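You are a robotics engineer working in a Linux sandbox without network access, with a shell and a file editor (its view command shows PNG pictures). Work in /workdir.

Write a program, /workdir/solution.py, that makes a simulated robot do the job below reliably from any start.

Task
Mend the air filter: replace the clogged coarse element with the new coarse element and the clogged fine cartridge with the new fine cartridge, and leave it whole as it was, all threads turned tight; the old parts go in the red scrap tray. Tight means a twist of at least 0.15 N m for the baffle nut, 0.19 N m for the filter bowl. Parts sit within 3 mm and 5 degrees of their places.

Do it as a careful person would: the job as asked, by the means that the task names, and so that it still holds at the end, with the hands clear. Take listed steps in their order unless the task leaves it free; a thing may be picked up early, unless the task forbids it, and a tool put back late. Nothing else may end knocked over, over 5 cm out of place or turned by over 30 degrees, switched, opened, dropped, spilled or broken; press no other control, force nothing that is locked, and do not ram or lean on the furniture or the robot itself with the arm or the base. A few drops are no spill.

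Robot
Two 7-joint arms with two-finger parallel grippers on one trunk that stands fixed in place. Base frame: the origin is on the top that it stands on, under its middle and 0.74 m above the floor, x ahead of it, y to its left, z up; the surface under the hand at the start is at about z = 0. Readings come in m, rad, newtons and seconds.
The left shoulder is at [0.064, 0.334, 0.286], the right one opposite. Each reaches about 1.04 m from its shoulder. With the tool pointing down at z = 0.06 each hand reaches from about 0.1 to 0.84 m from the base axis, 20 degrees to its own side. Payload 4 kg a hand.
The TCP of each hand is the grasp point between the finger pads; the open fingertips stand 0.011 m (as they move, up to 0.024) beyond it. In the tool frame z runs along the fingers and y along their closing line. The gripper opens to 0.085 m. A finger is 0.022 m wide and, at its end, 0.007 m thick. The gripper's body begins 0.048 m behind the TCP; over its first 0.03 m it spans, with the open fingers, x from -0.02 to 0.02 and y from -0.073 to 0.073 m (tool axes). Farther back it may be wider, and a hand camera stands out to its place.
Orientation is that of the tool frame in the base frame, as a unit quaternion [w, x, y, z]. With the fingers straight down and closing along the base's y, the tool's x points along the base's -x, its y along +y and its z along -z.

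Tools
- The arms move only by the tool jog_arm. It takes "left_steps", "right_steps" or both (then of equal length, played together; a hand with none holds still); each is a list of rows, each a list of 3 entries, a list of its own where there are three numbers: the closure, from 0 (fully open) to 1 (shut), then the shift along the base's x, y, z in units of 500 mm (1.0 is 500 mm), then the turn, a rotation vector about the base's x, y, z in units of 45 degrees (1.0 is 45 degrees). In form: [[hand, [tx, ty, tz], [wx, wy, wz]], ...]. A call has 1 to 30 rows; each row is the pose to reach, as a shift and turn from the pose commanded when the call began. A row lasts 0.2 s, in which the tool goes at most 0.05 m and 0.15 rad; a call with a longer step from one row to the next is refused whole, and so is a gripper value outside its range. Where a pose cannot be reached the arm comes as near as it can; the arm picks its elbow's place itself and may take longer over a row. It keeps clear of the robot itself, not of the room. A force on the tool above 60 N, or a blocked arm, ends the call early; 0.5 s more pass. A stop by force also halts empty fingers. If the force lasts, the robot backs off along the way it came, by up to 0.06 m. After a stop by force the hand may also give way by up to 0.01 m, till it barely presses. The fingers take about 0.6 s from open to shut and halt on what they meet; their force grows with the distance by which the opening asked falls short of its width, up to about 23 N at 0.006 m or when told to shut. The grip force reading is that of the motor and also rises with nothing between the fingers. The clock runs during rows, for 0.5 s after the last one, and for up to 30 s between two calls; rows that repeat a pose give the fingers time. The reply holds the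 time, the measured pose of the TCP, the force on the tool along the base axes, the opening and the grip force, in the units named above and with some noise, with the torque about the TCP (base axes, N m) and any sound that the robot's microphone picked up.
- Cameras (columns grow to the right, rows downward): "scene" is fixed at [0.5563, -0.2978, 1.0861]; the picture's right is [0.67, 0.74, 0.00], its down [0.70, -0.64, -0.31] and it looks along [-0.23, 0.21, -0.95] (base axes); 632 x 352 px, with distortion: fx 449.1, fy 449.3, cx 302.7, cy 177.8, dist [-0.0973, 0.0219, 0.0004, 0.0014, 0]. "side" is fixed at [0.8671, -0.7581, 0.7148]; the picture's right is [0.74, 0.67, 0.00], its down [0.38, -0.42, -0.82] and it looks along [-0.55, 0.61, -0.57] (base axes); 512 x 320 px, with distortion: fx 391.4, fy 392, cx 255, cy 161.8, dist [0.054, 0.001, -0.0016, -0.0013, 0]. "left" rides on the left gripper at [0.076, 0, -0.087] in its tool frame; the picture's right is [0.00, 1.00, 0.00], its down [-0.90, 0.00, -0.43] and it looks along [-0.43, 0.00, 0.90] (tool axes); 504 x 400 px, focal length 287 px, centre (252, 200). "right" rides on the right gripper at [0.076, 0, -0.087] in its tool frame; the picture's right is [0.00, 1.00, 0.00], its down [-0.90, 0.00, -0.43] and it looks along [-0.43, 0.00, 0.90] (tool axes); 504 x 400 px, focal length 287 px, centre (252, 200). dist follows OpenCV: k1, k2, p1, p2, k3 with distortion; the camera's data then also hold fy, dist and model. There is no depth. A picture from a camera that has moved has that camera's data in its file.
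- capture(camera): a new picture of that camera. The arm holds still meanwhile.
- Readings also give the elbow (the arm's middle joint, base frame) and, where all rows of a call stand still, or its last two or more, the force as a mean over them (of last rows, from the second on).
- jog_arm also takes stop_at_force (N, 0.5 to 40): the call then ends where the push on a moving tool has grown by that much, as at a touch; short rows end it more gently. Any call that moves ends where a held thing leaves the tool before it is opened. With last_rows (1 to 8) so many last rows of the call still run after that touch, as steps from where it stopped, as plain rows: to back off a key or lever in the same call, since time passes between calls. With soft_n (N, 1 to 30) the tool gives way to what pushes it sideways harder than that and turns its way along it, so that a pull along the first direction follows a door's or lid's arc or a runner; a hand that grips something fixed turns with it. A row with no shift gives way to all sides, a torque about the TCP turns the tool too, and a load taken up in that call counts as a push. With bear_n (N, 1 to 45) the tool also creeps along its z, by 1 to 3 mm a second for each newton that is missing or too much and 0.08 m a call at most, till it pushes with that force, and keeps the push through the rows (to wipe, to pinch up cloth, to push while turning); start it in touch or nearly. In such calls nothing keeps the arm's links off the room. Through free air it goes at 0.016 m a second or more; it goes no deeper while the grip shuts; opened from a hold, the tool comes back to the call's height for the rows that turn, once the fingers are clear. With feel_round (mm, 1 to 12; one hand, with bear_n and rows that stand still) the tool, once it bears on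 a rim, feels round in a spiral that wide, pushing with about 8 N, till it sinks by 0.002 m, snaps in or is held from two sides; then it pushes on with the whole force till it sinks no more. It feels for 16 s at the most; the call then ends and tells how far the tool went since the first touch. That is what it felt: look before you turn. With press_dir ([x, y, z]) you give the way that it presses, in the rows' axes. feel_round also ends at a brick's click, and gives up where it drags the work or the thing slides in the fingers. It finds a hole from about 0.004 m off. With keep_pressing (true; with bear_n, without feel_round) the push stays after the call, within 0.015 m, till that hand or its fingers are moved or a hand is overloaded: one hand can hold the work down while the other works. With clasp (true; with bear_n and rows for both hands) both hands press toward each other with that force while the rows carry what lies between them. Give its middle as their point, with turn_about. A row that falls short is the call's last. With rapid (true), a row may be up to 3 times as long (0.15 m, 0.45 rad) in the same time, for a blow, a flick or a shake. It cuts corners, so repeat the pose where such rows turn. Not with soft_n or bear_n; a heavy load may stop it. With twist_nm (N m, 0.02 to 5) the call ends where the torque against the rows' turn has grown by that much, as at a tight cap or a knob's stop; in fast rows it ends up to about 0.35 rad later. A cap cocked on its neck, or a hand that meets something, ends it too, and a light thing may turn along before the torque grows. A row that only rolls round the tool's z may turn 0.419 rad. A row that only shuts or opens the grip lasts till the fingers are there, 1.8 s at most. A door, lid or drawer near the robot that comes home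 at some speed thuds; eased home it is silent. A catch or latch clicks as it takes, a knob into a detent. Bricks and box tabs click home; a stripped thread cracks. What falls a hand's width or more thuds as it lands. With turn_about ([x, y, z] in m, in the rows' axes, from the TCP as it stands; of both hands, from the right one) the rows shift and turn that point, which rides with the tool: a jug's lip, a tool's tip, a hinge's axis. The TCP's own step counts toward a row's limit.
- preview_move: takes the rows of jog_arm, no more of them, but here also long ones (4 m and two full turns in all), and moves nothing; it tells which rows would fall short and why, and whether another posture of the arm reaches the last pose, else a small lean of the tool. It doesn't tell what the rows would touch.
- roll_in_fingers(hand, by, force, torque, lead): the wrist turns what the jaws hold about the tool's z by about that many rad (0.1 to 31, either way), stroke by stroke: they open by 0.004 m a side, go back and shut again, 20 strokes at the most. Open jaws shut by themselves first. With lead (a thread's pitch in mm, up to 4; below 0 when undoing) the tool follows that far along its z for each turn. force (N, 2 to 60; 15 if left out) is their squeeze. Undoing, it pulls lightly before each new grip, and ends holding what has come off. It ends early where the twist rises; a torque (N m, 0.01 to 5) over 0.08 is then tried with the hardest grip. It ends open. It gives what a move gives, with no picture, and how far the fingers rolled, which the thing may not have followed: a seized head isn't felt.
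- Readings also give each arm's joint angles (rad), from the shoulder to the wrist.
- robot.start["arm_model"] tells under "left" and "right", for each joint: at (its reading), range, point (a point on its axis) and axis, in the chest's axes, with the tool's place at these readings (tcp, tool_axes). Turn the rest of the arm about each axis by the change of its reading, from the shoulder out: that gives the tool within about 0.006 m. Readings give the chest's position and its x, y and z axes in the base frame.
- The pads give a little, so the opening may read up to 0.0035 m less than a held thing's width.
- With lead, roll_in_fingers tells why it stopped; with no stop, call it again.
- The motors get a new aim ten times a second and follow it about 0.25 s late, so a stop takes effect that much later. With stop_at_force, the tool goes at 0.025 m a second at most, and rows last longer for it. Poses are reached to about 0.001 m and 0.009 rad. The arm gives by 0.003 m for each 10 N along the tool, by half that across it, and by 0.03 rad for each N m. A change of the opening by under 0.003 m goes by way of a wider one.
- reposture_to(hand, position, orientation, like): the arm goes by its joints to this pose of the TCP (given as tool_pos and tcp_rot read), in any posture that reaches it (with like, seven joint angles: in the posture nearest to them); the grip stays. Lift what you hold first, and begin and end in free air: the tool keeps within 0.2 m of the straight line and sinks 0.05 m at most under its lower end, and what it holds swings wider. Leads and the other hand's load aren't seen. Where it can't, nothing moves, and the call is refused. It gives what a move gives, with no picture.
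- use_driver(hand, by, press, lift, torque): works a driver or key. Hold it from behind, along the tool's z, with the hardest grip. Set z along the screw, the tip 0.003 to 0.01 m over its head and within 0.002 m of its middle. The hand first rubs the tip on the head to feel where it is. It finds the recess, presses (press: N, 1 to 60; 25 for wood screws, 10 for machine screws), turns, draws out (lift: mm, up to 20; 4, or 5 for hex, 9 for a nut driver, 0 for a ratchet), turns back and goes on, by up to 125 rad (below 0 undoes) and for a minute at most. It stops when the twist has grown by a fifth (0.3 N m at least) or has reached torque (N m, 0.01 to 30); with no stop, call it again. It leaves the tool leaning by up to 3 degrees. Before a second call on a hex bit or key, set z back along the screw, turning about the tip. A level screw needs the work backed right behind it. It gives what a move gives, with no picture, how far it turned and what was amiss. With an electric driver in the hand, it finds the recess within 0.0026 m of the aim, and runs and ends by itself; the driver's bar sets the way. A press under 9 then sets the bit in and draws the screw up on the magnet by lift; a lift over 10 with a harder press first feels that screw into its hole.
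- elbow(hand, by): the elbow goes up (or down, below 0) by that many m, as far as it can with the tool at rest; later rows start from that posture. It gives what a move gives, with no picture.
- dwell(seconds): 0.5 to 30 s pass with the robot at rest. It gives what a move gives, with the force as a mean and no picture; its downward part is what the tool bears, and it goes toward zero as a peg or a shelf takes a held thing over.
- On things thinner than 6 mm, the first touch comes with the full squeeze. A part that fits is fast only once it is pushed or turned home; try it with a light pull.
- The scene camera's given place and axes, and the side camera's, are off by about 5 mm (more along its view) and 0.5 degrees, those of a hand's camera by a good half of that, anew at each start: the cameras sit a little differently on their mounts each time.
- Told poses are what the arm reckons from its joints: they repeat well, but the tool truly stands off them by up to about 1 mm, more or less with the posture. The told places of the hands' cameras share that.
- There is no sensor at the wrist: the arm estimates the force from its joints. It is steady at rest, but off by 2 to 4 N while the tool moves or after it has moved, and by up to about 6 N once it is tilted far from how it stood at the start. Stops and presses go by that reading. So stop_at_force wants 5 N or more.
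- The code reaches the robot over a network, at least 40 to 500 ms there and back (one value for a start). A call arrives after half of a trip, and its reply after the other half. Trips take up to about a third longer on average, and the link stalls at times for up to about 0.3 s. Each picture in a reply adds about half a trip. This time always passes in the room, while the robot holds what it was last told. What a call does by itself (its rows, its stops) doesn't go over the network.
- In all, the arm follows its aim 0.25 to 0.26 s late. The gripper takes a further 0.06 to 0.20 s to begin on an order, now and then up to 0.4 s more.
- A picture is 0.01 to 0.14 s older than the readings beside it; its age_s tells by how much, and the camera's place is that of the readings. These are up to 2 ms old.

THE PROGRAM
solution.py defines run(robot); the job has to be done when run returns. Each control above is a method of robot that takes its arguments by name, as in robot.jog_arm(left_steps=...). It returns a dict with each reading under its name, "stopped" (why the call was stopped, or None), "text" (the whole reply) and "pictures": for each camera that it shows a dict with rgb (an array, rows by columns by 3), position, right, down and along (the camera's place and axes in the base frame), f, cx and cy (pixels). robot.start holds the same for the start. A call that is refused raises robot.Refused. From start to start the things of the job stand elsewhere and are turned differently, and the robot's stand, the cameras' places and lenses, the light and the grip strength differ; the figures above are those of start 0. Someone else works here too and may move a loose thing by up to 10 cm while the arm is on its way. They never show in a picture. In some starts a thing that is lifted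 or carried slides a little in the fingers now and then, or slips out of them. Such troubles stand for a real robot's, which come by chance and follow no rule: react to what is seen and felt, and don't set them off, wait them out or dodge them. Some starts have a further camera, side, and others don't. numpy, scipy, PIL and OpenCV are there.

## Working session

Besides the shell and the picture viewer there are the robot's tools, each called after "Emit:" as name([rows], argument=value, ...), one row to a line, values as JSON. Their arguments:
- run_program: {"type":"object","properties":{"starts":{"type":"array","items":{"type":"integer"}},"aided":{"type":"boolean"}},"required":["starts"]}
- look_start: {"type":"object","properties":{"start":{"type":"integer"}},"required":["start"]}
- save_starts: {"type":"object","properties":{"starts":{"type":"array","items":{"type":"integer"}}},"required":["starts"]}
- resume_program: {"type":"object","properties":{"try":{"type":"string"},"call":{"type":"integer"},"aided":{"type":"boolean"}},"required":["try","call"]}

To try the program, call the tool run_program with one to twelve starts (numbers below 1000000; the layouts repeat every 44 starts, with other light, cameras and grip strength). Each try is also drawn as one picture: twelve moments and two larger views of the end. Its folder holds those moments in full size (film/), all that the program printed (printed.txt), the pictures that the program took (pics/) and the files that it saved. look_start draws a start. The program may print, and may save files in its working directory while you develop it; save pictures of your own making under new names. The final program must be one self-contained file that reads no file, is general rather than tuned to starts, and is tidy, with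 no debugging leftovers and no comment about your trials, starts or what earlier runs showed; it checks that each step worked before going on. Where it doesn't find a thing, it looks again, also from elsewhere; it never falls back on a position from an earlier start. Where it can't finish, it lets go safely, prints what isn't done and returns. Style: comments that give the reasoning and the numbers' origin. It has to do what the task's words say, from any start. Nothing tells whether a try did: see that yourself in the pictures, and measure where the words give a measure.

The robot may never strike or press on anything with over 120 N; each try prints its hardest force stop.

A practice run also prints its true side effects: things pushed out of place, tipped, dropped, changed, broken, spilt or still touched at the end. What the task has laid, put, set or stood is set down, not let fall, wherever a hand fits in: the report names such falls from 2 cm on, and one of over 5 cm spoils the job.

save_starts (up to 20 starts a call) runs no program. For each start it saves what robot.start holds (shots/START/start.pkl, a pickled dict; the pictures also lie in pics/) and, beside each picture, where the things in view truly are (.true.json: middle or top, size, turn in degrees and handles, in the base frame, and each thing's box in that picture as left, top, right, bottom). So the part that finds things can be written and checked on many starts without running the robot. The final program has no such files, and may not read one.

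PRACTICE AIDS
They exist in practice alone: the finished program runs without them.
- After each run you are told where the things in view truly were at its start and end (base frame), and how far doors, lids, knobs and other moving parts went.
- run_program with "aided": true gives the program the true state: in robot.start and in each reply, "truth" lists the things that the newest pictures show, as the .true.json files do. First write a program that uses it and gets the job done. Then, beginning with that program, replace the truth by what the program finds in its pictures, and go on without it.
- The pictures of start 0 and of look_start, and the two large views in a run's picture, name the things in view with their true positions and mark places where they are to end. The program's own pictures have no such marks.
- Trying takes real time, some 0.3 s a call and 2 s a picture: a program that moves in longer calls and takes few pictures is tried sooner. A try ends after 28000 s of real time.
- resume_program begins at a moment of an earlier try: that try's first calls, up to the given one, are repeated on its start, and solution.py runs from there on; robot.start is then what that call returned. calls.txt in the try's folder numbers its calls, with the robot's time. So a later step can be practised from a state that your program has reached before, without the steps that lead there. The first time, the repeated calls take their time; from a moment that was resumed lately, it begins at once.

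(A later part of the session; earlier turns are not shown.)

```bash
cd /workdir && ls && wc -l src/*.py && cat build.sh ed.py && cat src/a_head.py
```

```text
build.sh
cam.py
core.py
ctx.sh
dev_bowl.py
dev_collect.py
dev_drop.py
dev_flip.py
dev_log.py
dev_prev.py
dr.sh
ds.py
ed.py
f1.txt
f2.txt
fuzz.py
fuzz1.txt
fz
good_029.py
lay.py
lib0.py
mastv.py
mastv2.py
mock.py
mock1.txt
mock2.txt
mos.py
ov.py
ov2.py
pic.py
pics
roll.py
rollv.py
rp.py
runs
rv.py
sh.sh
shots
solution.py
src
src_v1
src_v2
start0
stat.py
t1.py
t2.py
t_bowl.py
t_box.py
t_cls.py
t_col.py
t_crop.py
t_det.py
t_head.py
t_map.py
t_np.py
t_p.py
t_part.py
t_pl.py
t_pl2.py
t_route.py
t_scene.py
t_show.py
t_sv.py
t_way.py
t_wide.py
v
vis.py
   296 src/a_head.py
   347 src/b_vision.py
   344 src/c_motion.py
   510 src/d_room.py
   675 src/e_job.py
  2172 total
#!/bin/bash
# build.sh [devfile]
cd /workdir; cat src/a_head.py src/b_vision.py src/c_motion.py src/d_room.py src/e_job.py > core.py; cp core.py solution.py
for f in "$@"; do cat $f >> solution.py; done
python -c "import ast;ast.parse(open('solution.py').read())"; wc -l solution.py
def sub(f,a,b,n=1):
    f='/workdir/src/'+{'a':'a_head','b':'b_vision','c':'c_motion','d':'d_room','e':'e_job'}[f]+'.py'
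    s=open(f).read(); assert s.count(a)==n,(f,s.count(a),a); open(f,'w').write(s.replace(a,b))
"""Service a two-stage air filter with a two-armed robot.

The fixed cameras give a rough map of the bench, a hand camera refines each place just before the
hand goes there, and touch gives the last millimetre. All lengths are in metres, all angles in
radians. The sizes of parts, furniture and robot were measured in pictures and by touch.
"""
import itertools
from contextlib import suppress
from dataclasses import dataclass, field, replace

import cv2
import numpy as np
from scipy.sparse.csgraph import dijkstra
from scipy.spatial.transform import Rotation

UP = np.array([0.0, 0.0, 1.0])
TURN = 2 * np.pi
FULL_OPENING = 0.085
MOST_SLIDE = 0.014  # a load that touches down this much early may just have slid in the fingers
HOVER = 0.135       # with the TCP this high the fingers clear any loose part, wherever it has gone

PLATE = np.array([0.125, 0.055, 0.005])     # half length, half width, thickness
STATION_OFFSET = 0.052                      # from the plate's middle to either filter
HOUSING_TOP = 0.062
TRAY = np.array([0.085, 0.065, 0.035])      # half length, half width, height
TRAY_FLOOR = 0.004
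BIN = np.array([0.075, 0.118, 0.125])       # the yellow parts bin, likewise
CAMERA = np.array([0.076, 0, -0.087])       # a hand camera's place in the tool frame
LEAFLET = np.array([0.21, 0.153, 0.265])    # half width, how far its face leans back, height


@dataclass(frozen=True)
class Kind:
    """What a kind of part is like. All are round, so a foot point and an axis give their pose."""
    radius: float
    height: float
    width: float            # the opening that the fingers read when they hold it
    grip: float             # the TCP's height above its foot when it is held
    seat: float             # its foot's height when it is fitted
    shape: tuple            # the cylinders that a camera sees: (radius, from, to)
    reversible: bool        # whether its ends are alike
    pitch: float = 0.0      # of its thread, if it has one
    travel: float = 0.0     # from where the thread takes to where it is home
    twists: tuple = ()      # tightening torques in N m: the one aimed at, then ones that will do


# The fingertips reach 0.023 m past the TCP. The grips keep them above the bench for the flat nut,
# above the neck for the inserts and above the collar for a bowl. Of the clear bowls only the collar
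# and the drain plug show. The twists are twice what the job asks, then a fifth more than it asks.
BOWL = Kind(0.0255, 0.094, 0.0485, 0.054, HOUSING_TOP, ((0.0255, 0, 0.018), (0.007, 0.075, 0.087)),
            False, 0.002, 0.004, (0.38, 0.3, 0.23))
NUT = Kind(0.0155, 0.013, 0.0307, 0.0265, 0.096, ((0.0155, 0, 0.013),),
           True, 0.001, 0.006, (0.3, 0.24, 0.18))
ELEMENT = Kind(0.013, 0.034, 0.0257, 0.04, HOUSING_TOP, ((0.013, 0, 0.034),), True)
CARTRIDGE = Kind(0.014, 0.055, 0.028, 0.044, HOUSING_TOP, ((0.014, 0, 0.055),), False)


@dataclass(eq=False)
class Part:
    name: str
    kind: Kind
    colours: tuple              # the one that tells it apart, then any other that it has
    station: "Station"
    place: str                  # "filter", "bench", "hand", "tray" or "lost"
    foot: np.ndarray = None     # for a lost part, where it was last known to be
    axis: np.ndarray = field(default_factory=UP.copy)
    rise: float = 0.0           # how far up its thread the turns so far should have brought it
    fallen: bool = False        # whether it has slipped from the fingers and not been held since
    crowded: bool = False       # whether its neighbours have to make room for the hand
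    sure: bool = True           # whether it is known which of its ends is the foot
    misses: list = field(default_factory=list)      # places where it seemed to be, and was not

    @property
    def middle(self):
        return self.foot + self.axis * self.kind.height / 2

    @property
    def anchor(self):
        """The middle of the piece of it that shows best."""
        return self.foot + self.axis * np.mean(self.kind.shape[0][1:])

    @property
    def upright(self):
        return self.axis[2] > 0.9

    @property
    def lying(self):
        return abs(self.axis[2]) < 0.5

    def span(self, rot):
        """The opening at which the fingers of a hand so turned hold it: end to end, or across."""
        return self.kind.height if abs(self.axis @ rot[:, 1]) > 0.7 else self.kind.width

    def hold(self, pos, rot):
        """Its foot and axis in the tool frame, once the pads have centred it and lined it up."""
        middle, axis = (self.middle - pos) @ rot * (1, 0, 1), self.axis @ rot
        axis = unit(axis * ((0, 1, 0) if abs(axis[1]) > 0.7 else (1, 0, 1)))
        return middle - axis * self.kind.height / 2, axis

    def turn_over(self):
        self.foot, self.axis = self.foot + self.axis * self.kind.height, -self.axis


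@dataclass(eq=False)
class Station:
    """One of the two filters on the plate."""
    side: int                   # the end of the plate that it is on
    pin: tuple                  # radius and top of the stud or spigot in its middle
    centre: np.ndarray = None
    felt: bool = False          # whether the centre was found by touch, not only seen
    arm: "Arm" = None


class Setback(Exception):
    """A step did not work; the caller may try again in another way."""


# ------------------------------------------------------------------------------------ geometry

def rotation(vector):
    return Rotation.from_rotvec(vector).as_matrix()


def rotation_vector(matrix):
    return Rotation.from_matrix(matrix).as_rotvec()


def spin(angle):
    """Rotation (or a stack of rotations) about the vertical."""
    return rotation(np.multiply.outer(angle, UP))


def hand_rotation(yaw, lean=0.0):
    """Fingers down, closing along a level line; a positive lean raises the camera's side."""
    return spin(yaw) @ np.diag([-1.0, 1.0, -1.0]) @ rotation(np.multiply.outer(lean, [0, 1.0, 0]))


def unit(vector):
    return vector / np.maximum(np.linalg.norm(vector, axis=-1, keepdims=True), 1e-9)


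def frame_along(axis):
    """A right-handed frame whose z is the given axis."""
    side = unit(np.cross(UP if abs(axis[2]) < 0.9 else [1.0, 0, 0], axis))
    return np.stack([side, np.cross(axis, side), axis], axis=1)


def grid(*ranges):
    return np.array(list(itertools.product(*ranges)), float)


def at_height(point, height):
    return np.array([point[0], point[1], height])


def placed(poses, points):
    """Points given in a thing's own frame, for each of its poses (x, y, yaw) on the bench."""
    poses = np.atleast_2d(poses)
    shift = np.pad(poses[:, :2], ((0, 0), (0, 1)))
    return np.atleast_2d(points) @ spin(poses[:, 2]).transpose(0, 2, 1) + shift[:, None]


def rectangle(half_x, half_y, height, count=12):
    along = np.linspace(-1, 1, count)
    rim = np.vstack([grid(along, (-1, 1)), grid((-1, 1), along[1:-1])])
    return np.column_stack([rim * [half_x, half_y], np.full(len(rim), height)])


def climb(score, start, step, halvings=4):
    """Pattern search for the best score near start. Returns the score and where it is."""
    best, step = np.array(start, float), np.array(step, float)
    moves = grid(*[(0, -1, 1) if size else (0,) for size in step])
    for _ in range(halvings + 1):
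        for _ in range(12):
            scores = score(best + moves * step)
            choice = np.argmax(scores)
            best += moves[choice] * step
            if choice == 0:
                break
        step /= 2
    return scores[choice], best


class Chain:
    """One arm's kinematics, for many postures at once."""

    def __init__(self, start, side):
        model = start["arm_model"][side]
        chest, origin = np.array(start["chest axes"]).T, np.array(start["chest position"])
        self.zero = np.array(model["at"])
        self.low, self.high = np.array(model["range"]).T
        self.points = np.array(model["point"]) @ chest.T + origin
        self.axes = unit(np.array(model["axis"]) @ chest.T)
        self.tcp = chest @ model["tcp"] + origin
        self.rot = rotation(rotation_vector(chest @ np.array(model["tool_axes"]).T))
        self.skews = [np.cross(np.eye(3), axis) for axis in self.axes]

    def forward(self, joints):
        """The TCP, the tool's axes, and each joint's point and axis."""
        change = (np.atleast_2d(joints) - self.zero)[:, :, None, None]
        rot, shift = np.tile(np.eye(3), (len(change), 1, 1)), np.zeros((len(change), 3))
        points, axes = [], []
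        for k, skew in enumerate(self.skews):
            points.append(rot @ self.points[k] + shift)
            axes.append(rot @ self.axes[k])
            rot = rot @ (np.eye(3) + np.sin(change[:, k]) * skew
                         + (1 - np.cos(change[:, k])) * (skew @ skew))
            shift = points[-1] - rot @ self.points[k]
        return rot @ self.tcp + shift, rot @ self.rot, np.stack(points, 1), np.stack(axes, 1)

    def inverse(self, pos, rot, near=None):
        """Joint angles for tool poses, NaN where there are none.

        The third joint, which swings the elbow, is held: at zero (elbow up) or as in near.
        """
        pos, rot = np.reshape(pos, (-1, 3)), np.reshape(rot, (-1, 3, 3))
        count = max(len(pos), len(rot))
        pos, rot = np.broadcast_to(pos, (count, 3)), np.broadcast_to(rot, (count, 3, 3))
        if near is None:
            joints = np.tile([0, 0.6, 0, 1.8, 0, 0.74, 0], (count, 1))
            out = pos - 0.3 * rot[:, :, 2] - self.points[0]
            joints[:, 0] = np.arctan2(out[:, 1], out[:, 0]) * np.sign(self.axes[0, 2])
            twist = self.forward(joints)[1].transpose(0, 2, 1) @ rot
            sense = np.sign(self.axes[6] @ self.rot[:, 2])
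            joints[:, 6] = sense * np.arctan2(twist[:, 1, 0] - twist[:, 0, 1],
                                              twist[:, 0, 0] + twist[:, 1, 1])
        else:
            joints = np.array(np.broadcast_to(near, (count, 7)))
        for _ in range(25):
            tcp, tool, points, axes = self.forward(joints)
            error = np.hstack([pos - tcp, 0.3 * rotation_vector(rot @ tool.transpose(0, 2, 1))])
            if np.abs(error).max() < 1e-4:
                break
            slopes = np.concatenate([np.cross(axes, tcp[:, None] - points), 0.3 * axes], axis=2)
            slopes[:, 2] = 0
            step = np.linalg.solve(slopes @ slopes.transpose(0, 2, 1) + 1e-4 * np.eye(7),
                                   slopes @ error[..., None])[..., 0]
            joints += step / np.maximum(1, 2 * np.abs(step).max(axis=1, keepdims=True))
        if near is None:
            joints = (joints + np.pi) % TURN - np.pi
        joints[np.abs(error).max(axis=1) > 1e-3] = np.nan
        return joints

    def usable(self, joints, slack=1.0):
        """Whether postures keep off the joints' ends.

        The wrist's roll gets the widest berth: near its end the arm swings the elbow out instead.
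        """
        berth = slack * np.array([0.15, 0.1, 0, 0.03, 0.9, 0.1, 0.6])
        stretch = slack * np.array([0, 0, 0, 0.2, 0, 0, 0])
        return ((joints > self.low + berth + stretch) & (joints < self.high - berth)).all(axis=-1)


def hand_balls(opening):
    """The hand as balls (x, y, z, radius) in the tool frame; the first twelve are the fingers."""
    tip = np.interp(opening, [0.03, 0.05, 0.07, 0.085], [0.023, 0.0205, 0.016, 0.011])
    knuckle = np.interp(opening, [0, 0.085], [0.032, 0.075])
    sides = (-1, 1)
    balls = [(x * 0.006, y * (opening / 2 + 0.0065), tip - back, 0.0065)
             for back in (0.006, 0.018, 0.030) for x in sides for y in sides]
    balls += [(x * 0.007, y * (reach - 0.014), z, 0.014) for x in sides for y in sides
              for reach, z in ((knuckle, -0.028), (knuckle / 2 + 0.036, -0.052), (0.068, -0.076))]
    balls += [(0, y * 0.02, -0.068, 0.022) for y in sides]                          # palm
    balls += [(0, 0, z, 0.04) for z in (-0.115, -0.15, -0.19, -0.23, -0.27)]        # body
    balls += [(0.08, 0, -0.095, 0.023), (0.05, 0, -0.1, 0.02), (-0.04, 0, -0.097, 0.023)]  # camera
    balls += [(0.056, y, -0.15, 0.026) for y in (-0.025, 0, 0.025)]                 # wrist camera
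    return np.array(balls)


def link_balls(points):
    """Centres and radii of balls along the upper arm and the forearm."""
    share = np.linspace(0, 1, 8)[:, None]
    upper = points[:, None, 1] + share[1:] * (points[:, None, 3] - points[:, None, 1])
    fore = points[:, None, 3] + share[1:] * (points[:, None, 5] - points[:, None, 3])
    return np.concatenate([upper, fore], axis=1), np.repeat([0.06, 0.055], 7)


def arm_balls(chain, joints, on_hand):
    """Centres (for each posture) and radii of the balls on the hand, then those of the links."""
    tcp, rot, points, _ = chain.forward(joints)
    centres, radii = link_balls(points)
    hand = on_hand[:, :3] @ rot.transpose(0, 2, 1) + tcp[:, None]
    return np.concatenate([hand, centres], axis=1), np.concatenate([on_hand[:, 3], radii])


# The robot's mast as rods (one end, the other end, radius): its foot, neck, pole, head and bracket.
MAST = [((0, 0, 0), (0, 0, 0.035), 0.053), ((0, 0, 0.035), (0, 0, 0.075), 0.04),
        ((0, 0, 0.11), (-0.155, 0, 0.74), 0.027), ((-0.15, 0, 0.78), (-0.12, 0, 0.86), 0.055),
        *[((-0.1, y, 0.1), (0.062, y, 0.1), 0.016) for y in (-0.016, 0, 0.016)]]


def column(chain):
    """An arm's column and shoulder, as rods."""
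    shoulder = at_height(chain.points[0], chain.points[1, 2])
    return [(at_height(shoulder, 0), shoulder, 0.049), (shoulder - 0.05 * UP, shoulder, 0.064)]
```

```bash
cd /workdir && cat src/b_vision.py
```

```text
# -------------------------------------------------------------------------------------- vision

GROUND = ("bench", "red", "orange")     # the colours of what a loose part can rest on


def ramp(value, zero, one):
    return np.clip((value - zero) / (one - zero), 0, 1)


class View:
    """A picture, sorted into colours, with the camera that took it."""

    def __init__(self, picture):
        self.position = np.array(picture["position"], float)
        self.axes = np.array([picture[name] for name in ("right", "down", "along")], float)
        self.focal = np.array([picture["f"], picture.get("fy", picture["f"])])
        self.centre = np.array([picture["cx"], picture["cy"]])
        self.lens = np.array(picture.get("dist", np.zeros(5)), float)
        self.logs = np.log(cv2.GaussianBlur(picture["rgb"].astype(np.float32), (0, 0), 0.7) + 4)
        self.sight = np.full(self.logs.shape[:2], 9, np.float32)    # how far till the robot hides it

        # The bench's blue paint is the reference for white and for brightness. Against grey it
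        # has 0.26 less red and 0.23 more blue than green, in logarithms.
        red, green, blue = np.moveaxis(self.logs, 2, 0)
        red, blue = red - green, blue - green
        bluest = np.percentile((blue - red)[::4, ::4], 90)
        paint = (blue - red > np.clip(bluest - 0.12, 0.15, 0.28)) & (blue > 0.03) & (green > 3.6)
        if paint.sum() > 500:
            red = red - np.median(red[paint]) - 0.26
            blue = blue - np.median(blue[paint]) + 0.23
        light = green - np.median(green[paint] if paint.sum() > 500 else green)
        # Shadows and sheen come and go, so light and dark are judged against what is around.
        size = 2 * int(0.018 * self.focal[0] / max(self.position[2], 0.15)) + 1
        around = cv2.medianBlur(np.clip(128 + 64 * light[::2, ::2], 0, 255).astype(np.uint8), size)
        relief = light - (cv2.resize(around, light.shape[::-1]).astype(np.float32) - 128) / 64
        cool = blue - red
        grey = ramp(np.hypot(red, blue + 0.04), 0.26, 0.16)
        dull = ramp(np.hypot(red + 0.1, blue - 0.12), 0.4, 0.27)
        self.colours = {
            "bench": ramp(cool, 0.2, 0.36) * ramp(blue, 0.02, 0.1) * ramp(light, -1.1, -0.8),
            "orange": ramp(blue, -0.1, -0.5) * ramp(red + blue, -0.05, -0.3) * ramp(red, -0.1, 0),
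            "red": ramp(red, 0.1, 0.45) * ramp(red + blue, -0.1, 0.1),
            "paper": grey * ramp(light, -0.1, 0.15),
            "white": grey * ramp(light, -0.45, -0.15),
            "green": ramp(red, -0.12, -0.35) * ramp(blue, 0.02, -0.15),
            "brown": ramp(cool, -0.1, -0.4) * ramp(cool, -1.5, -1.2) * ramp(red + blue, 0.35, 0.15),
            "blue": np.maximum(ramp(cool, 0.6, 0.85) * ramp(blue, 0.15, 0.3),
                               ramp(relief, 0.15, 0.3) * ramp(cool, 0.4, 0.5)),
            "dark": np.maximum(ramp(relief, -0.12, -0.4) * dull, grey * ramp(light, 0.1, -0.15)),
        }
        self.light = light

    @property
    def open(self):
        """1 where nothing is in the way at any distance, else 0."""
        return (self.sight > 8).astype(np.float32)

    def project(self, points):
        local = (points - self.position) @ self.axes.T
        flat = local[..., :2] / np.maximum(local[..., 2:], 0.01)
        x, y = flat[..., 0], flat[..., 1]
        k1, k2, p1, p2, k3 = self.lens
        r2 = np.minimum(x * x + y * y, 2.0)     # the lens model holds only inside the picture
        gain = 1 + r2 * (k1 + r2 * (k2 + r2 * k3))
        bent = np.stack([x * gain + 2 * p1 * x * y + p2 * (r2 + 2 * x * x),
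                         y * gain + 2 * p2 * x * y + p1 * (r2 + 2 * y * y)], axis=-1)
        return bent * self.focal + self.centre

    def ground(self, pixels, height=0.0):
        """Where the rays through these pixels meet a level plane."""
        flat = (np.reshape(pixels, (-1, 1, 2)) - self.centre) / self.focal
        flat = cv2.undistortPoints(flat, np.eye(3), self.lens)[:, 0]
        rays = np.column_stack([flat, np.ones(len(flat))]) @ self.axes
        reach = (height - self.position[2]) / np.minimum(rays[:, 2:], -0.05)
        return self.position + rays * reach

    def read(self, image, points):
        """An image's values at points in space; zero outside of the picture."""
        pixels = np.clip(self.project(points), -9, 9999).astype(np.float32)
        flat = pixels.reshape(-1, pixels.shape[-2], 2)
        values = np.vstack([cv2.remap(image, flat[k:k + 30000], None, cv2.INTER_LINEAR)
                            for k in range(0, len(flat), 30000)])
        return values.reshape(pixels.shape[:-1] + image.shape[2:])

    def sees(self, points):
        return self.read(self.sight, points) > np.abs((points - self.position) @ self.axes[2])

    def any_of(self, colours):
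        return np.max([self.colours[name] for name in colours], axis=0)

    def share(self, colour, points):
        """The share of the points that are seen to have this colour."""
        return self.read(self.colours[colour] * self.open, points).mean(axis=-1)

    def shows(self, part):
        """Whether most of a part would be in sight, if it were where it is thought to be."""
        rim = outline(self, part.foot[None], part.axis[None], part.kind.shape[:1], 0)
        return self.sees(rim).mean() > 0.75

    def misses(self, part):
        """Whether a part's place is in sight, and the part is plainly not there."""
        inside = outline(self, part.foot[None], part.axis[None], part.kind.shape[:1], -0.004)
        return self.shows(part) and self.read(self.any_of(part.colours), inside).mean() < 0.1

    def hide_robot(self, centres, radii):
        """Marks what these balls cover. The robot is grey and black, so colours stay in view."""
        depths = (centres - self.position) @ self.axes[2]
        pixels = self.project(centres)
        for k in np.argsort(-depths):
            if depths[k] > radii[k] and np.abs(pixels[k]).max() < 3000:
                size = int(self.focal[0] * radii[k] / depths[k]) + 2
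                cv2.circle(self.sight, tuple(map(int, pixels[k])), size, float(depths[k]), -1)
        vivid = self.any_of(("bench", "orange", "red", "green"))
        self.sight[(vivid > 0.9) & (self.light > -0.9)] = 9

    def hide_hull(self, corners, depth=0):
        pixels = np.clip(self.project(corners), -3000, 3000).astype(np.int32)
        hull = cv2.fillConvexPoly(np.full_like(self.sight, 9), cv2.convexHull(pixels), depth)
        self.sight = np.minimum(self.sight, hull)

    def blobs(self, colour, height, least, most, gap=1):
        """Middles of the patches of a colour whose areas, at that height, lie between two sizes."""
        mask = (self.colours[colour] * self.open > 0.5).astype(np.uint8)
        mask = cv2.morphologyEx(mask, cv2.MORPH_CLOSE, np.ones((gap, gap), np.uint8))
        _, _, stats, pixels = cv2.connectedComponentsWithStats(mask)
        if len(pixels) < 2:
            return np.zeros((0, 3))
        points = self.ground(pixels[1:], height)
        scale = (points - self.position) @ self.axes[2] / self.focal[0]
        areas = stats[1:, cv2.CC_STAT_AREA] * scale ** 2
        return points[(areas > least) & (areas < most)]


def best_pose(score, seeds, reach):
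    """The best pose (x, y, yaw) within reach of any seed, with its score."""
    around = np.arange(-reach, reach + 0.005, 0.012)
    offsets = grid(around, around, np.arange(0, np.pi, np.pi / 18))
    results = [(0.0, None)]
    for seed in seeds:
        poses = offsets + at_height(seed, 0)
        results += [climb(score, pose, (0.006, 0.006, 0.08), 5)
                    for pose in poses[np.argsort(-score(poses))[:3]]]
    return max(results, key=lambda result: result[0])


def plate_score(view, bands):
    """Scores poses by an orange rim with the bench just outside and grey housings inside."""
    inner, outer = (np.vstack([rectangle(*(PLATE[:2] + side * band), PLATE[2]) for band in bands])
                    for side in (-1, 1))
    housings = rectangle(0.07, 0.022, HOUSING_TOP, 6)
    contrast = (view.colours["orange"] - view.colours["bench"]) * view.open
    return lambda poses: (view.read(contrast, placed(poses, inner)).mean(axis=-1)
                          - view.read(contrast, placed(poses, outer)).mean(axis=-1)
                          - view.share("orange", placed(poses, housings))) / 2


def fit_plate(view, pose):
    """The plate's pose as this view has it, from a rough one. None if too little of it shows."""
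    around = np.arange(-0.024, 0.025, 0.008)
    poses = pose + grid(around, around, [0])
    rough = poses[np.argmax(plate_score(view, (0.006, 0.014))(poses))]
    pixel = np.linalg.norm(at_height(pose, 0) - view.position) / view.focal[0]
    score, pose = climb(plate_score(view, (1.5 * pixel, 3 * pixel)), rough, (0.004, 0.004, 0.03), 5)
    shown = view.sees(placed(pose, rectangle(*PLATE))).mean()
    return pose if shown > 0.35 and score > 0.35 * shown else None


def nut_vote(view, plate):
    """Above zero if the blue nut shows on the plate's first filter, below zero on its second."""
    top = grid(*[np.linspace(-0.011, 0.011, 5)] * 2, [NUT.seat + NUT.height])
    first, second = (placed(plate, top + [side * STATION_OFFSET, 0, 0]) for side in (-1, 1))
    cool = np.clip(view.logs[..., 2] - view.logs[..., 0], 0, 1)
    shown = view.sees(first) & view.sees(second)
    return ((view.read(cool, first) - view.read(cool, second)) * shown).mean()


def find_plate(views):
    """The plate's pose, with its x pointing from the coarse filter to the fine one."""
    found = [best_pose(plate_score(view, (0.006, 0.014)), view.blobs("orange", 0, 0.002, 0.04, 5),
                       0.072) for view in views]
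    score, pose = max(found, key=lambda result: result[0])
    if score < 0.45:
        return None
    fits = [(view, fit_plate(view, pose)) for view in views]
    vote = sum(nut_vote(view, fit) for view, fit in fits if fit is not None)
    return pose + [0, 0, np.pi * (vote < 0)] if abs(vote) > 0.15 else None


def find_box(view, colour, size, seeds):
    """The score and pose of an open box of one colour, such as the tray."""
    rim, foot = (rectangle(*(size[:2] - 0.007), height) for height in (size[2], 0.005))
    outside = [rectangle(*(size[:2] + 0.006), height) for height in (size[2], 0)]
    inside = np.vstack([rim, foot[::2], rectangle(*size[:2] / 2, size[2], 4)])

    def score(poses):
        # Where a wall's outside shows, the colour reaches past the rim but not past the foot.
        spill = np.minimum(*(view.read(view.colours[colour], placed(poses, ring)) for ring in outside))
        return (view.share(colour, placed(poses, inside)) - spill.mean(axis=-1)
                - view.share("bench", placed(poses, np.vstack([rim, foot]))))

    return best_pose(score, seeds, 0.6 * size[:2].max())


def leaflet_face(across, up):
    """Points on the leaflet's face, from the middle of its lower edge; 1 is its rim."""
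    return grid(across, up)[:, [0, 1, 1]] * LEAFLET


def find_leaflet(views, plate):
    """The leaflet is a sheet that hides the bench, with bench before and beside it."""
    face = leaflet_face(np.linspace(-0.96, 0.96, 12), np.linspace(0.03, 0.97, 8))
    rim = np.vstack([leaflet_face(np.linspace(-0.96, 0.96, 16), [0.03]),
                     leaflet_face((-0.96, 0.96), np.linspace(0.03, 0.97, 8))])
    beside = np.vstack([grid(np.linspace(-0.2, 0.2, 16), [-0.01], [0]),
                        leaflet_face((-1.05, 1.05), np.linspace(0.03, 0.97, 8))])

    def score(poses):
        return sum(view.share("paper", placed(poses, np.vstack([face, rim])))
                   - 3 * view.share("bench", placed(poses, np.vstack([face, rim])))
                   + view.share("bench", placed(poses, beside)) for view in views)

    # It stands beside the filter and faces it, so that whoever works there can read it.
    offsets = grid(np.arange(-0.3, 0.31, 0.03), np.arange(0.06, 0.42, 0.03),
                   np.arange(-0.6, 0.61, 0.15))
    poses = np.column_stack([placed(plate, offsets * [1, 1, 0])[0, :, :2], offsets[:, 2] + plate[2]])
    found = [climb(score, pose, (0.015, 0.015, 0.07)) for pose in poses[np.argsort(-score(poses))[:5]]]
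    score, pose = max(found, key=lambda result: result[0])
    return pose if score > 0.6 else None


def bench_points(view):
    """Points of the bench's top that a picture shows. Specks and the dark blue sign are left out."""
    mask = (view.colours["bench"] * view.open > 0.9) & (view.light > -0.45)
    mask = cv2.morphologyEx(mask.astype(np.uint8), cv2.MORPH_OPEN, np.ones((11, 11), np.uint8))
    pixels = 3 * np.argwhere(mask[::3, ::3])[:, ::-1]
    return view.ground(pixels) if len(pixels) else np.zeros((0, 3))


def outline(view, anchors, axes, shape, grow):
    """Points round the silhouettes of cylinders that are grown (or shrunk) all round."""
    eye = unit(view.position - anchors)
    side = unit(np.cross(axes, eye))
    front = np.cross(side, axes)
    facing = np.sign((axes * eye).sum(axis=1))[:, None]
    points = []
    for radius, low, high in shape:
        # The camera's side of a cylinder is outlined by its far end, the other side by its near end.
        count = 2 * int(radius / 0.0013)
        angles = np.r_[(np.arange(count) + 0.5) * TURN / count, 0, 0, 0, np.pi, np.pi, np.pi]
        ends = np.r_[-np.sign(np.sin(angles[:count])), -0.6, 0, 0.6, -0.6, 0, 0.6] * facing
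        along = (low + high) / 2 + ends * ((high - low) / 2 + grow)
        ring = np.cos(angles)[:, None] * side[:, None] + np.sin(angles)[:, None] * front[:, None]
        points.append(anchors[:, None] + along[..., None] * axes[:, None] + (radius + grow) * ring)
    return np.concatenate(points, axis=1)


def find_part(view, part, seeds):
    """Yields the best standing and lying fit (score, foot, axis) at each seed on what carries it."""
    kind = part.kind
    anchor = np.mean(kind.shape[0][1:])
    shape = [(radius, low - anchor, high - anchor) for radius, low, high in kind.shape]
    layers = np.dstack([view.logs, view.any_of(part.colours)])
    ground = view.any_of(GROUND)
    foreign = view.any_of({"green", "brown", "red", "paper", "blue"} - set(part.colours))
    foreign = np.maximum(foreign - layers[..., 3], 0)

    def pose_of(poses, level, lying):
        axes = spin(poses[:, 2])[:, :, 0] if lying else np.tile(UP, (len(poses), 1))
        height = level + (kind.radius if lying else anchor)
        return np.column_stack([poses[:, :2], np.full(len(poses), height)]), axes

    def score(poses, level, lying, band):
        # Its own colours just inside of the outline and not outside, and a sharp change across it.
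        inner, outer = (outline(view, *pose_of(poses, level, lying), shape, grow)
                        for grow in (-band, band))
        change = view.read(layers, inner) - view.read(layers, outer)
        evidence = 0.4 * change[..., 3] + 0.6 * np.tanh(np.linalg.norm(change[..., :3], axis=-1) / 0.35)
        return np.where(view.sees(outer), evidence, 0.3).mean(axis=1)   # hidden is weak evidence

    def likeness(middle, axis, band):
        # It must show, have no other thing's colour, and be on something that a part can rest on.
        inner, outer = (outline(view, middle[None], axis[None], shape[:1], grow)
                        for grow in (-band, 2 * band))
        value = (ramp(view.sees(inner).mean(), 0.2, 0.5) * ramp(view.read(foreign, inner).mean(), 0.5, 0.1)
                 * ramp(view.read(ground, outer).mean(), 0.1, 0.6))
        if kind is CARTRIDGE:       # their caps are all alike, so a side that shows has to fit
            eye = unit(view.position - middle)
            side = (middle + np.linspace(-0.015, 0.015, 9)[:, None] * axis
                    + kind.radius * unit(eye - (eye @ axis) * axis))
            value *= max(ramp(view.share(part.colours[0], side), 0, 0.25),
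                         ramp(abs(eye @ axis), 0.95, 0.98))
        return value

    for seed, lying in itertools.product(seeds, (False, True)):
        band = max(0.0012, 1.4 * np.linalg.norm(seed - view.position) / view.focal[0])
        around, headings = np.linspace(-0.018, 0.018, 10), np.arange(72 if lying else 1) * TURN / 72
        poses = grid(around, around, headings[:36:3]) + at_height(seed, 0)
        # A bowl's plug is easily missed at first, so a second round tries all headings again.
        for _ in range(1 + lying):
            rough = poses[np.argmax(score(poses, seed[2], lying, max(band, 0.0022)))]
            value, pose = climb(lambda poses: score(poses, seed[2], lying, band), rough,
                                (0.002, 0.002, 0.08 * lying), 3)
            poses = pose + grid([0], [0], headings)
        (middle,), (axis,) = pose_of(pose[None], seed[2], lying)
        yield value * likeness(middle, axis, band), middle - anchor * axis, axis


def find_plug(view, centre):
    """A filter's axis, from the black drain plug on its bowl. None if that does not show near centre."""
    def score(points):
        feet = np.column_stack([points, np.full(len(points), BOWL.seat)])
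        inner, outer = (view.read(view.light, outline(view, feet, 0 * feet + UP, BOWL.shape[1:], grow))
                        for grow in (-0.0012, 0.0012))
        return np.tanh((outer - inner) / 0.3).mean(axis=1)

    around = np.arange(-0.03, 0.031, 0.0015)
    points = centre[:2] + grid(around, around)
    value, point = climb(score, points[np.argmax(score(points))], (0.001, 0.001), 2)
    return at_height(point, 0) if value > 0.7 else None


def find_foot(view, part):
    """1 if a cartridge's bore is at its supposed foot, -1 if not, 0 if neither end shows well."""
    facing = part.axis @ unit(view.position - part.middle)
    end = part.middle + np.sign(facing) * part.axis * part.kind.height / 2
    ring = spin(np.arange(16) * TURN / 16)[:, :, 0] @ frame_along(part.axis).T
    middle, rim = (end + np.vstack([radius * ring for radius in radii])
                   for radii in ((0.001, 0.003), (0.0085, 0.0105)))
    if abs(facing) < 0.4 or np.linalg.norm(view.position - end) > 0.36 or not view.sees(rim).all():
        return 0
    # The bore is darker than the cap by 0.5 to 1.4 in logarithms; a closed cap varies by 0.2.
    bore = np.median(view.read(view.light, rim)) - np.median(view.read(view.light, middle)) > 0.35
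    return 1 if bore == (facing < 0) else -1


def part_seeds(view, part, points):
    """Those of a raster of points, 4 mm apart, at which the part's colour stands out most."""
    def blur(layer, size):
        raster = view.read(layer * view.open, points + (low + high) / 2 * UP)
        return cv2.GaussianBlur(raster, (0, 0), size * radius / 0.004)

    radius, low, high = part.kind.shape[0]
    colour, ground = view.colours[part.colours[0]], view.any_of(GROUND)
    contrast = (blur(colour, 0.7) - blur(colour, 2)) * ramp(blur(ground, 2), 0.05, 0.4)
    peaks = (contrast == cv2.dilate(contrast, np.ones((9, 9), np.uint8))) & (contrast > 0.03)
    return points[peaks][np.argsort(-contrast[peaks])]
```

```bash
cd /workdir && cat src/c_motion.py
```

```text
# -------------------------------------------------------------------------------------- solids
# A solid is (middle, axes, half sizes, padding, whether its cross section is round).

def box(middle, half, axes, pad):
    return middle, axes, half, pad, False


def block(pose, middle, half, pad, tip=0.0):
    """A box that is given in the frame of a thing on the bench."""
    return box(placed(pose, middle)[0, 0], half, spin(pose[2]) @ rotation([tip, 0, 0]), pad)


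def rod(one, other, radius):
    one, other = np.array(one, float), np.array(other, float)
    half = (0, 0, np.linalg.norm(other - one) / 2)
    return (one + other) / 2, frame_along(unit(other - one)), half, radius, False


def drum(foot, axis, radius, height, pad):
    return foot + axis * height / 2, frame_along(axis), (radius, radius, height / 2), pad, True


def gaps(solids, centres, radii):
    """Each ball's distance to the nearest solid; below zero inside of one."""
    middle, axes, half, pad, is_round = (np.array(item, np.float32) for item in zip(*solids))
    points = np.reshape(centres, (-1, 3)).astype(np.float32)
    x, y, z = (np.abs(points @ axes[:, :, k].T - (middle * axes[:, :, k]).sum(axis=1))
               for k in range(3))
    is_round = is_round > 0
    x[:, is_round] = np.hypot(x[:, is_round], y[:, is_round])
    y[:, is_round] = 0
    x, y, z = x - half[:, 0], y - half[:, 1], z - half[:, 2]
    outside = np.sqrt(np.maximum(x, 0) ** 2 + np.maximum(y, 0) ** 2 + np.maximum(z, 0) ** 2)
    inside = np.minimum(np.maximum(np.maximum(x, y), z), 0)
    return (outside + inside - pad).min(axis=1).reshape(np.shape(centres)[:-1]) - radii


def part_balls(kind, foot, axis):
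    """A held part as three rings of balls."""
    size = min(kind.radius / 3, kind.height / 2)
    angle, height = grid(np.arange(6) * TURN / 6, np.linspace(size, kind.height - size, 3)).T
    ring = kind.radius - size
    local = np.column_stack([ring * np.cos(angle), ring * np.sin(angle), height])
    return np.column_stack([local @ frame_along(axis).T + foot, np.full(len(local), size)])


TUCKED = np.array([-0.35, 0, 2.05, 0, 1.44])    # joints 2 to 6 of an arm that can swing past the mast


def route(chain, start, goal, on_hand, clearance, laden):
    """Postures that lead from start to goal with room to spare, or None.

    This is a lazy road map in joint space: the cheapest way through a set of postures is tested leg
    by leg, and legs that fail are struck out. A load is carried low, so that it cannot fall far.
    """
    ends = np.array([start, goal])
    end_balls = arm_balls(chain, ends, on_hand)[0]
    end_gaps = clearance(ends)

    def free(joints):
        # Two centimetres of room are wanted; less will do close to an end that has less itself.
        balls = arm_balls(chain, joints, on_hand)[0]
        away = np.linalg.norm(balls[:, None] - end_balls, axis=-1).max(axis=-1)
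        return clearance(joints) > np.minimum(0.02, (end_gaps + 0.2 * away).min(axis=1)) - 0.003

    def leg_free(one, other):
        balls = arm_balls(chain, np.linspace(one, other, 5), on_hand)[0]
        length = np.linalg.norm(np.diff(balls, axis=0), axis=-1).sum(axis=0).max()
        return free(np.linspace(one, other, int(length / 0.02) + 3)).all()

    if end_gaps[1] < -0.003:
        return None
    if leg_free(start, goal):
        return [goal]
    pos, rot = chain.forward(ends)[:2]
    raised = [chain.inverse(pos + lift * UP, rot, ends)
              for lift in (0.03, 0.06, 0.09, 0.13, 0.18, 0.25)]
    chance = np.random.default_rng(0)
    nodes, verdicts = ends, {}
    for count in (0, 80, 300):
        wobble = chance.normal(size=(count, 7)) * [0.4, 0.3, 0, 0.35, 0, 0.15, 0.7]
        wobble[:, 5] -= wobble[:, 1] + wobble[:, 3]     # keeps the tool about as upright as it was
        fresh = start + chance.random((count, 1)) * (goal - start)
        fresh[::2, 1:6] += np.sqrt(chance.random((count // 2, 1))) * (TUCKED - fresh[::2, 1:6])
        fresh = fresh + wobble if count else np.vstack(raised)
        fresh = fresh[chain.usable(fresh, 0.7)]
        nodes = np.vstack([nodes, fresh[free(fresh)]]) if len(fresh) else nodes
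        tcp = chain.forward(nodes)[0]
        length = np.linalg.norm(tcp[:, None] - tcp, axis=-1)
        cost = (length * (1 + (4 * (tcp[:, None, 2] + tcp[:, 2]) if laden else 0))
                + 0.1 * np.linalg.norm(nodes[:, None] - nodes, axis=-1) + 0.01)
        for (one, other), verdict in verdicts.items():
            if not verdict:
                cost[one, other] = cost[other, one] = 0
        for _ in range(400):
            before = dijkstra(cost, indices=1, return_predecessors=True)[1]
            if before[0] < 0:
                break
            path = [0]
            while path[-1] != 1:
                path.append(before[path[-1]])
            for one, other in zip(path, path[1:]):
                if (one, other) not in verdicts:
                    verdicts[one, other] = leg_free(nodes[one], nodes[other])
                if not verdicts[one, other]:
                    cost[one, other] = cost[other, one] = 0
                    break
            else:
                return list(nodes[path[1:]])
    return None


# ----------------------------------------------------------------------------------------- arm

class Slipped(Setback):
    """The fingers have lost what they held."""


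class Arm:
    """One arm, moved to poses in the base frame."""

    def __init__(self, robot, side, readings):
        self.robot, self.side, self.readings = robot, side, readings
        self.chain = Chain(robot.start, side)
        self.closure = np.clip(1 - self.opening / FULL_OPENING, 0, 1)
        self.part = None            # what the fingers hold
        self.hold = None            # its foot and axis in the tool frame
        self.span = 0.0             # the opening at which they took it
        self.aim = self.pos, self.rot
        self.way_out = UP           # the direction in which the hand leaves where it is

    @property
    def pos(self):
        return np.array(self.readings[self.side + "_tool_pos"])

    @property
    def rot(self):
        return Rotation.from_quat(np.roll(self.readings[self.side + "_tcp_rot"], -1)).as_matrix()

    @property
    def joints(self):
        return np.array(self.readings[self.side + "_joint angles"])

    @property
    def opening(self):
        return self.readings[self.side + "_opening"]

    @property
    def foot(self):
        """Where the foot of the held part is."""
        return self.pos + self.rot @ self.hold[0]

    @property
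    def stride(self):
        """The length of a row. A load goes slowly, so that it would not roll far if it fell."""
        return 0.02 if self.part else 0.038

    @property
    def lost_load(self):
        return self.part is not None and self.opening < 0.6 * self.span

    def on_hand(self):
        """Balls on the hand as it is now, and on its load."""
        balls = hand_balls(self.opening)
        return np.vstack([balls, part_balls(self.part.kind, *self.hold)]) if self.part else balls

    def solids(self):
        """The moving links as they stand, for the other arm to keep clear of."""
        points = self.chain.forward(self.joints)[2][0]
        tip, knuckles, wrist = (self.pos - back * self.rot[:, 2] for back in (0.02, 0.13, 0.31))
        return [rod(points[1], points[3], 0.075), rod(points[3], points[5], 0.07),
                rod(wrist, knuckles, 0.06),
                box(knuckles + 0.03 * self.rot[:, 0], (0.07, 0.05, 0.04), self.rot, 0.015),
                box(tip - 0.02 * self.rot[:, 2], (0.02, 0.075, 0.06), self.rot, 0.015)]

    def clearance(self, joints, on_hand, solids):
        """For each posture, the room left to the solids and the height above the bench."""
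        centres, radii = arm_balls(self.chain, joints, on_hand)
        hand = slice(len(on_hand))
        # The arm picks its elbow's place itself, so the elbow needs more room than its size.
        radii[hand.stop:] += 0.005 * (7 - np.abs(np.arange(-6, 8)))
        own = gaps([rod(*item) for item in column(self.chain)], centres[:, hand], radii[hand]).min(axis=1)
        return (np.minimum(gaps(solids, centres, radii).min(axis=1), own - 0.005),
                (centres[..., 2] - radii).min(axis=1))

    def call(self, tool, expected=None, **arguments):
        """Runs a tool that moves, and tells whether it ended at the expected kind of stop."""
        try:
            reply = getattr(self.robot, tool)(**arguments)
        except self.robot.Refused as refusal:
            raise Setback(f"{tool} was refused: {refusal}")
        self.readings.update(reply)
        stopped = reply["stopped"]
        if stopped or tool != "jog_arm":
            self.aim = self.pos, self.rot
        if self.lost_load or (self.part and "left the tool" in (stopped or "")):
            raise Slipped(f"the {self.part.name} slipped out of the fingers")
        if stopped and not (expected and expected in stopped):
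            raise Setback(stopped)
        return bool(stopped)

    def send(self, rows, expected=None, **options):
        """Plays rows of (closure, position, rotation). The robot wants them relative to its aim."""
        pos, rot = self.aim
        steps = [[float(closure), ((to_pos - pos) / 0.5).tolist(),
                  (rotation_vector(to_rot @ rot.T) / (np.pi / 4)).tolist()]
                 for closure, to_pos, to_rot in rows]
        self.closure, self.aim = rows[-1][0], rows[-1][1:]
        stopped = self.call("jog_arm", expected, **{self.side + "_steps": steps}, **options)
        if np.linalg.norm(self.pos - self.aim[0]) > 0.008 and "bear_n" not in options:
            # An aim that is out of reach is given up by the robot; one that meets resistance is kept.
            if np.linalg.norm(self.readings[self.side + "_contact_force"]) < 8:
                self.aim = self.pos, self.rot
            raise Setback(f"the {self.side} hand fell short of {rows[-1][1].round(3)}")
        return stopped

    def follow(self, poses, **options):
        """Passes through poses, 21 to a call so that no call turns the tool near half round."""
        for first in range(0, len(poses), 21):
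            if self.send([(self.closure, *pose) for pose in poses[first:first + 21]], **options):
                return True
        return False

    def line(self, pos, rot):
        """Poses on the straight way from the aim, at most a stride and 0.11 rad apart."""
        from_pos, from_rot = self.aim
        shift, turn = pos - from_pos, rotation_vector(rot @ from_rot.T)
        count = int(max(np.linalg.norm(shift) / self.stride, np.linalg.norm(turn) / 0.11)) + 1
        return [(from_pos + share * shift, rotation(share * turn) @ from_rot)
                for share in np.arange(1, count + 1) / count]

    def arrive(self):
        """After a move in free air: tells whether the pose is as good as it gets.

        Each move ends up to a millimetre off by chance, so only a larger miss counts in full.
        """
        pos, rot = self.aim
        shift, turn = self.pos - pos, rotation_vector(self.rot @ rot.T)
        exact = np.abs(shift).max() < 0.0012 and np.linalg.norm(turn) < 0.016
        share = 0.3 if exact else 1.0
        self.aim = pos + share * shift, rotation(share * turn) @ rot
        return exact

    def glide(self, pos, rot=None):
        """Goes straight through free air, and makes up for what is missing."""
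        rot = self.aim[1] if rot is None else rot
        for _ in range(2):
            self.follow(self.line(pos, rot))
            if self.arrive():
                break

    def feel_to(self, pos, force):
        """Goes slowly to a place. Tells whether a touch ended the move before that."""
        return self.follow(self.line(pos, self.aim[1]), stop_at_force=force,
                           expected="as much as was asked")

    def probe(self, height, force):
        return self.feel_to(at_height(self.aim[0], height), force)

    def back_out(self, distance):
        """Goes back the way it came, as far as it can."""
        try:
            self.feel_to(self.aim[0] + distance * self.way_out, 20)
        except Slipped:
            raise
        except Setback:
            pass

    def drive(self, path, pos, rot, solids):
        """Follows postures to a pose.

        Led by its hand, the arm lets the elbow stray by up to 0.1 m. So it goes by the joints if
        the elbow has strayed already, or is to pass that close to something.
        """
        joints, self.way_out = self.joints, UP
        dense = np.vstack([np.linspace(one, other, 500)
                           for one, other in zip([joints] + path, path)])
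        tcp, tool, points, _ = self.chain.forward(dense)
        if abs(joints[2]) > 0.4 or abs(joints[4]) > 1.9 or gaps(solids, points[:, 3], 0.06).min() < 0.1:
            for posture in path:
                tcp, tool = (item[0] for item in self.chain.forward(posture)[:2])
                self.call("reposture_to", hand=self.side, position=tcp.tolist(),
                          orientation=np.roll(Rotation.from_matrix(tool).as_quat(), 1).tolist(),
                          like=posture.tolist())
            return self.glide(pos, rot)
        tcp += np.linspace(self.aim[0] - tcp[0], pos - tcp[-1], len(tcp))   # the model's own error
        turns = np.linalg.norm(rotation_vector(tool[1:] @ tool[:-1].transpose(0, 2, 1)), axis=1)
        shifts = np.linalg.norm(np.diff(tcp, axis=0), axis=1)
        rows = np.cumsum(np.maximum(shifts / self.stride, turns / 0.1))
        picks = np.searchsorted(rows, np.linspace(0, rows[-1], int(rows[-1]) + 2)[1:-1]) + 1
        self.follow([(tcp[k], tool[k]) for k in picks] + [(pos, rot)])
        if not self.arrive():
            self.glide(pos, rot)

    def rolling(self, pos, rot, angle, rise=0.0, closure=1.0):
        """Rows that roll the upright tool by an angle, rising evenly meanwhile.

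        The wrist manages 0.23 rad a row; at any more the arm swings its elbow round to help.
        """
        count = int(abs(angle) / 0.23) + 1
        return [(closure, pos + share * rise * UP, spin(share * angle) @ rot)
                for share in np.arange(1, count + 1) / count]

    def regripping(self, kind, pos, angle):
        """Rows that open a little, roll the hand round the part, let it settle and shut again."""
        rot, loose = self.aim[1], 1 - (kind.width + 0.01) / FULL_OPENING
        rows = [(self.closure, pos, rot), (loose, pos, rot)]
        rows += self.rolling(pos, rot, angle, closure=loose)
        return rows + [rows[-1], (1.0, *rows[-1][1:])]

    def regrip(self, part, pos, angle):
        self.send(self.regripping(part.kind, pos, angle))
        self.check_grip(part)

    def roll_to(self, rot):
        """The roll about the vertical from the aim to this rotation."""
        return rotation_vector(rot @ self.aim[1].T)[2]

    def press(self, force, **options):
        """Pushes along the tool with a force, and takes the push off again."""
        if not self.send([(1.0, *self.aim)] * 6, "sank and bears", bear_n=force, **options):
            # The push stays in the robot's aim: the arm gives by 0.3 mm for each newton.
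            self.aim = self.pos - 0.0003 * force * UP, self.aim[1]
            self.send([(1.0, self.pos, self.aim[1])])

    def open(self, width):
        self.part = None
        self.send([(1 - min(width / FULL_OPENING, 1), *self.aim)])

    def check_grip(self, part):
        if abs(self.opening - part.span(self.rot)) > 0.005:
            raise Setback(f"the fingers shut to {self.opening:.3f} m, not on the {part.name}")

    def shut(self, part):
        self.send([(1.0, *self.aim)])
        self.check_grip(part)

    def carry(self, part):
        """Notes that the fingers hold a part, and how."""
        self.part, part.place, part.fallen, part.crowded = part, "hand", False, False
        self.hold, self.span = part.hold(self.pos, self.rot), self.opening
        part.misses.clear()
```

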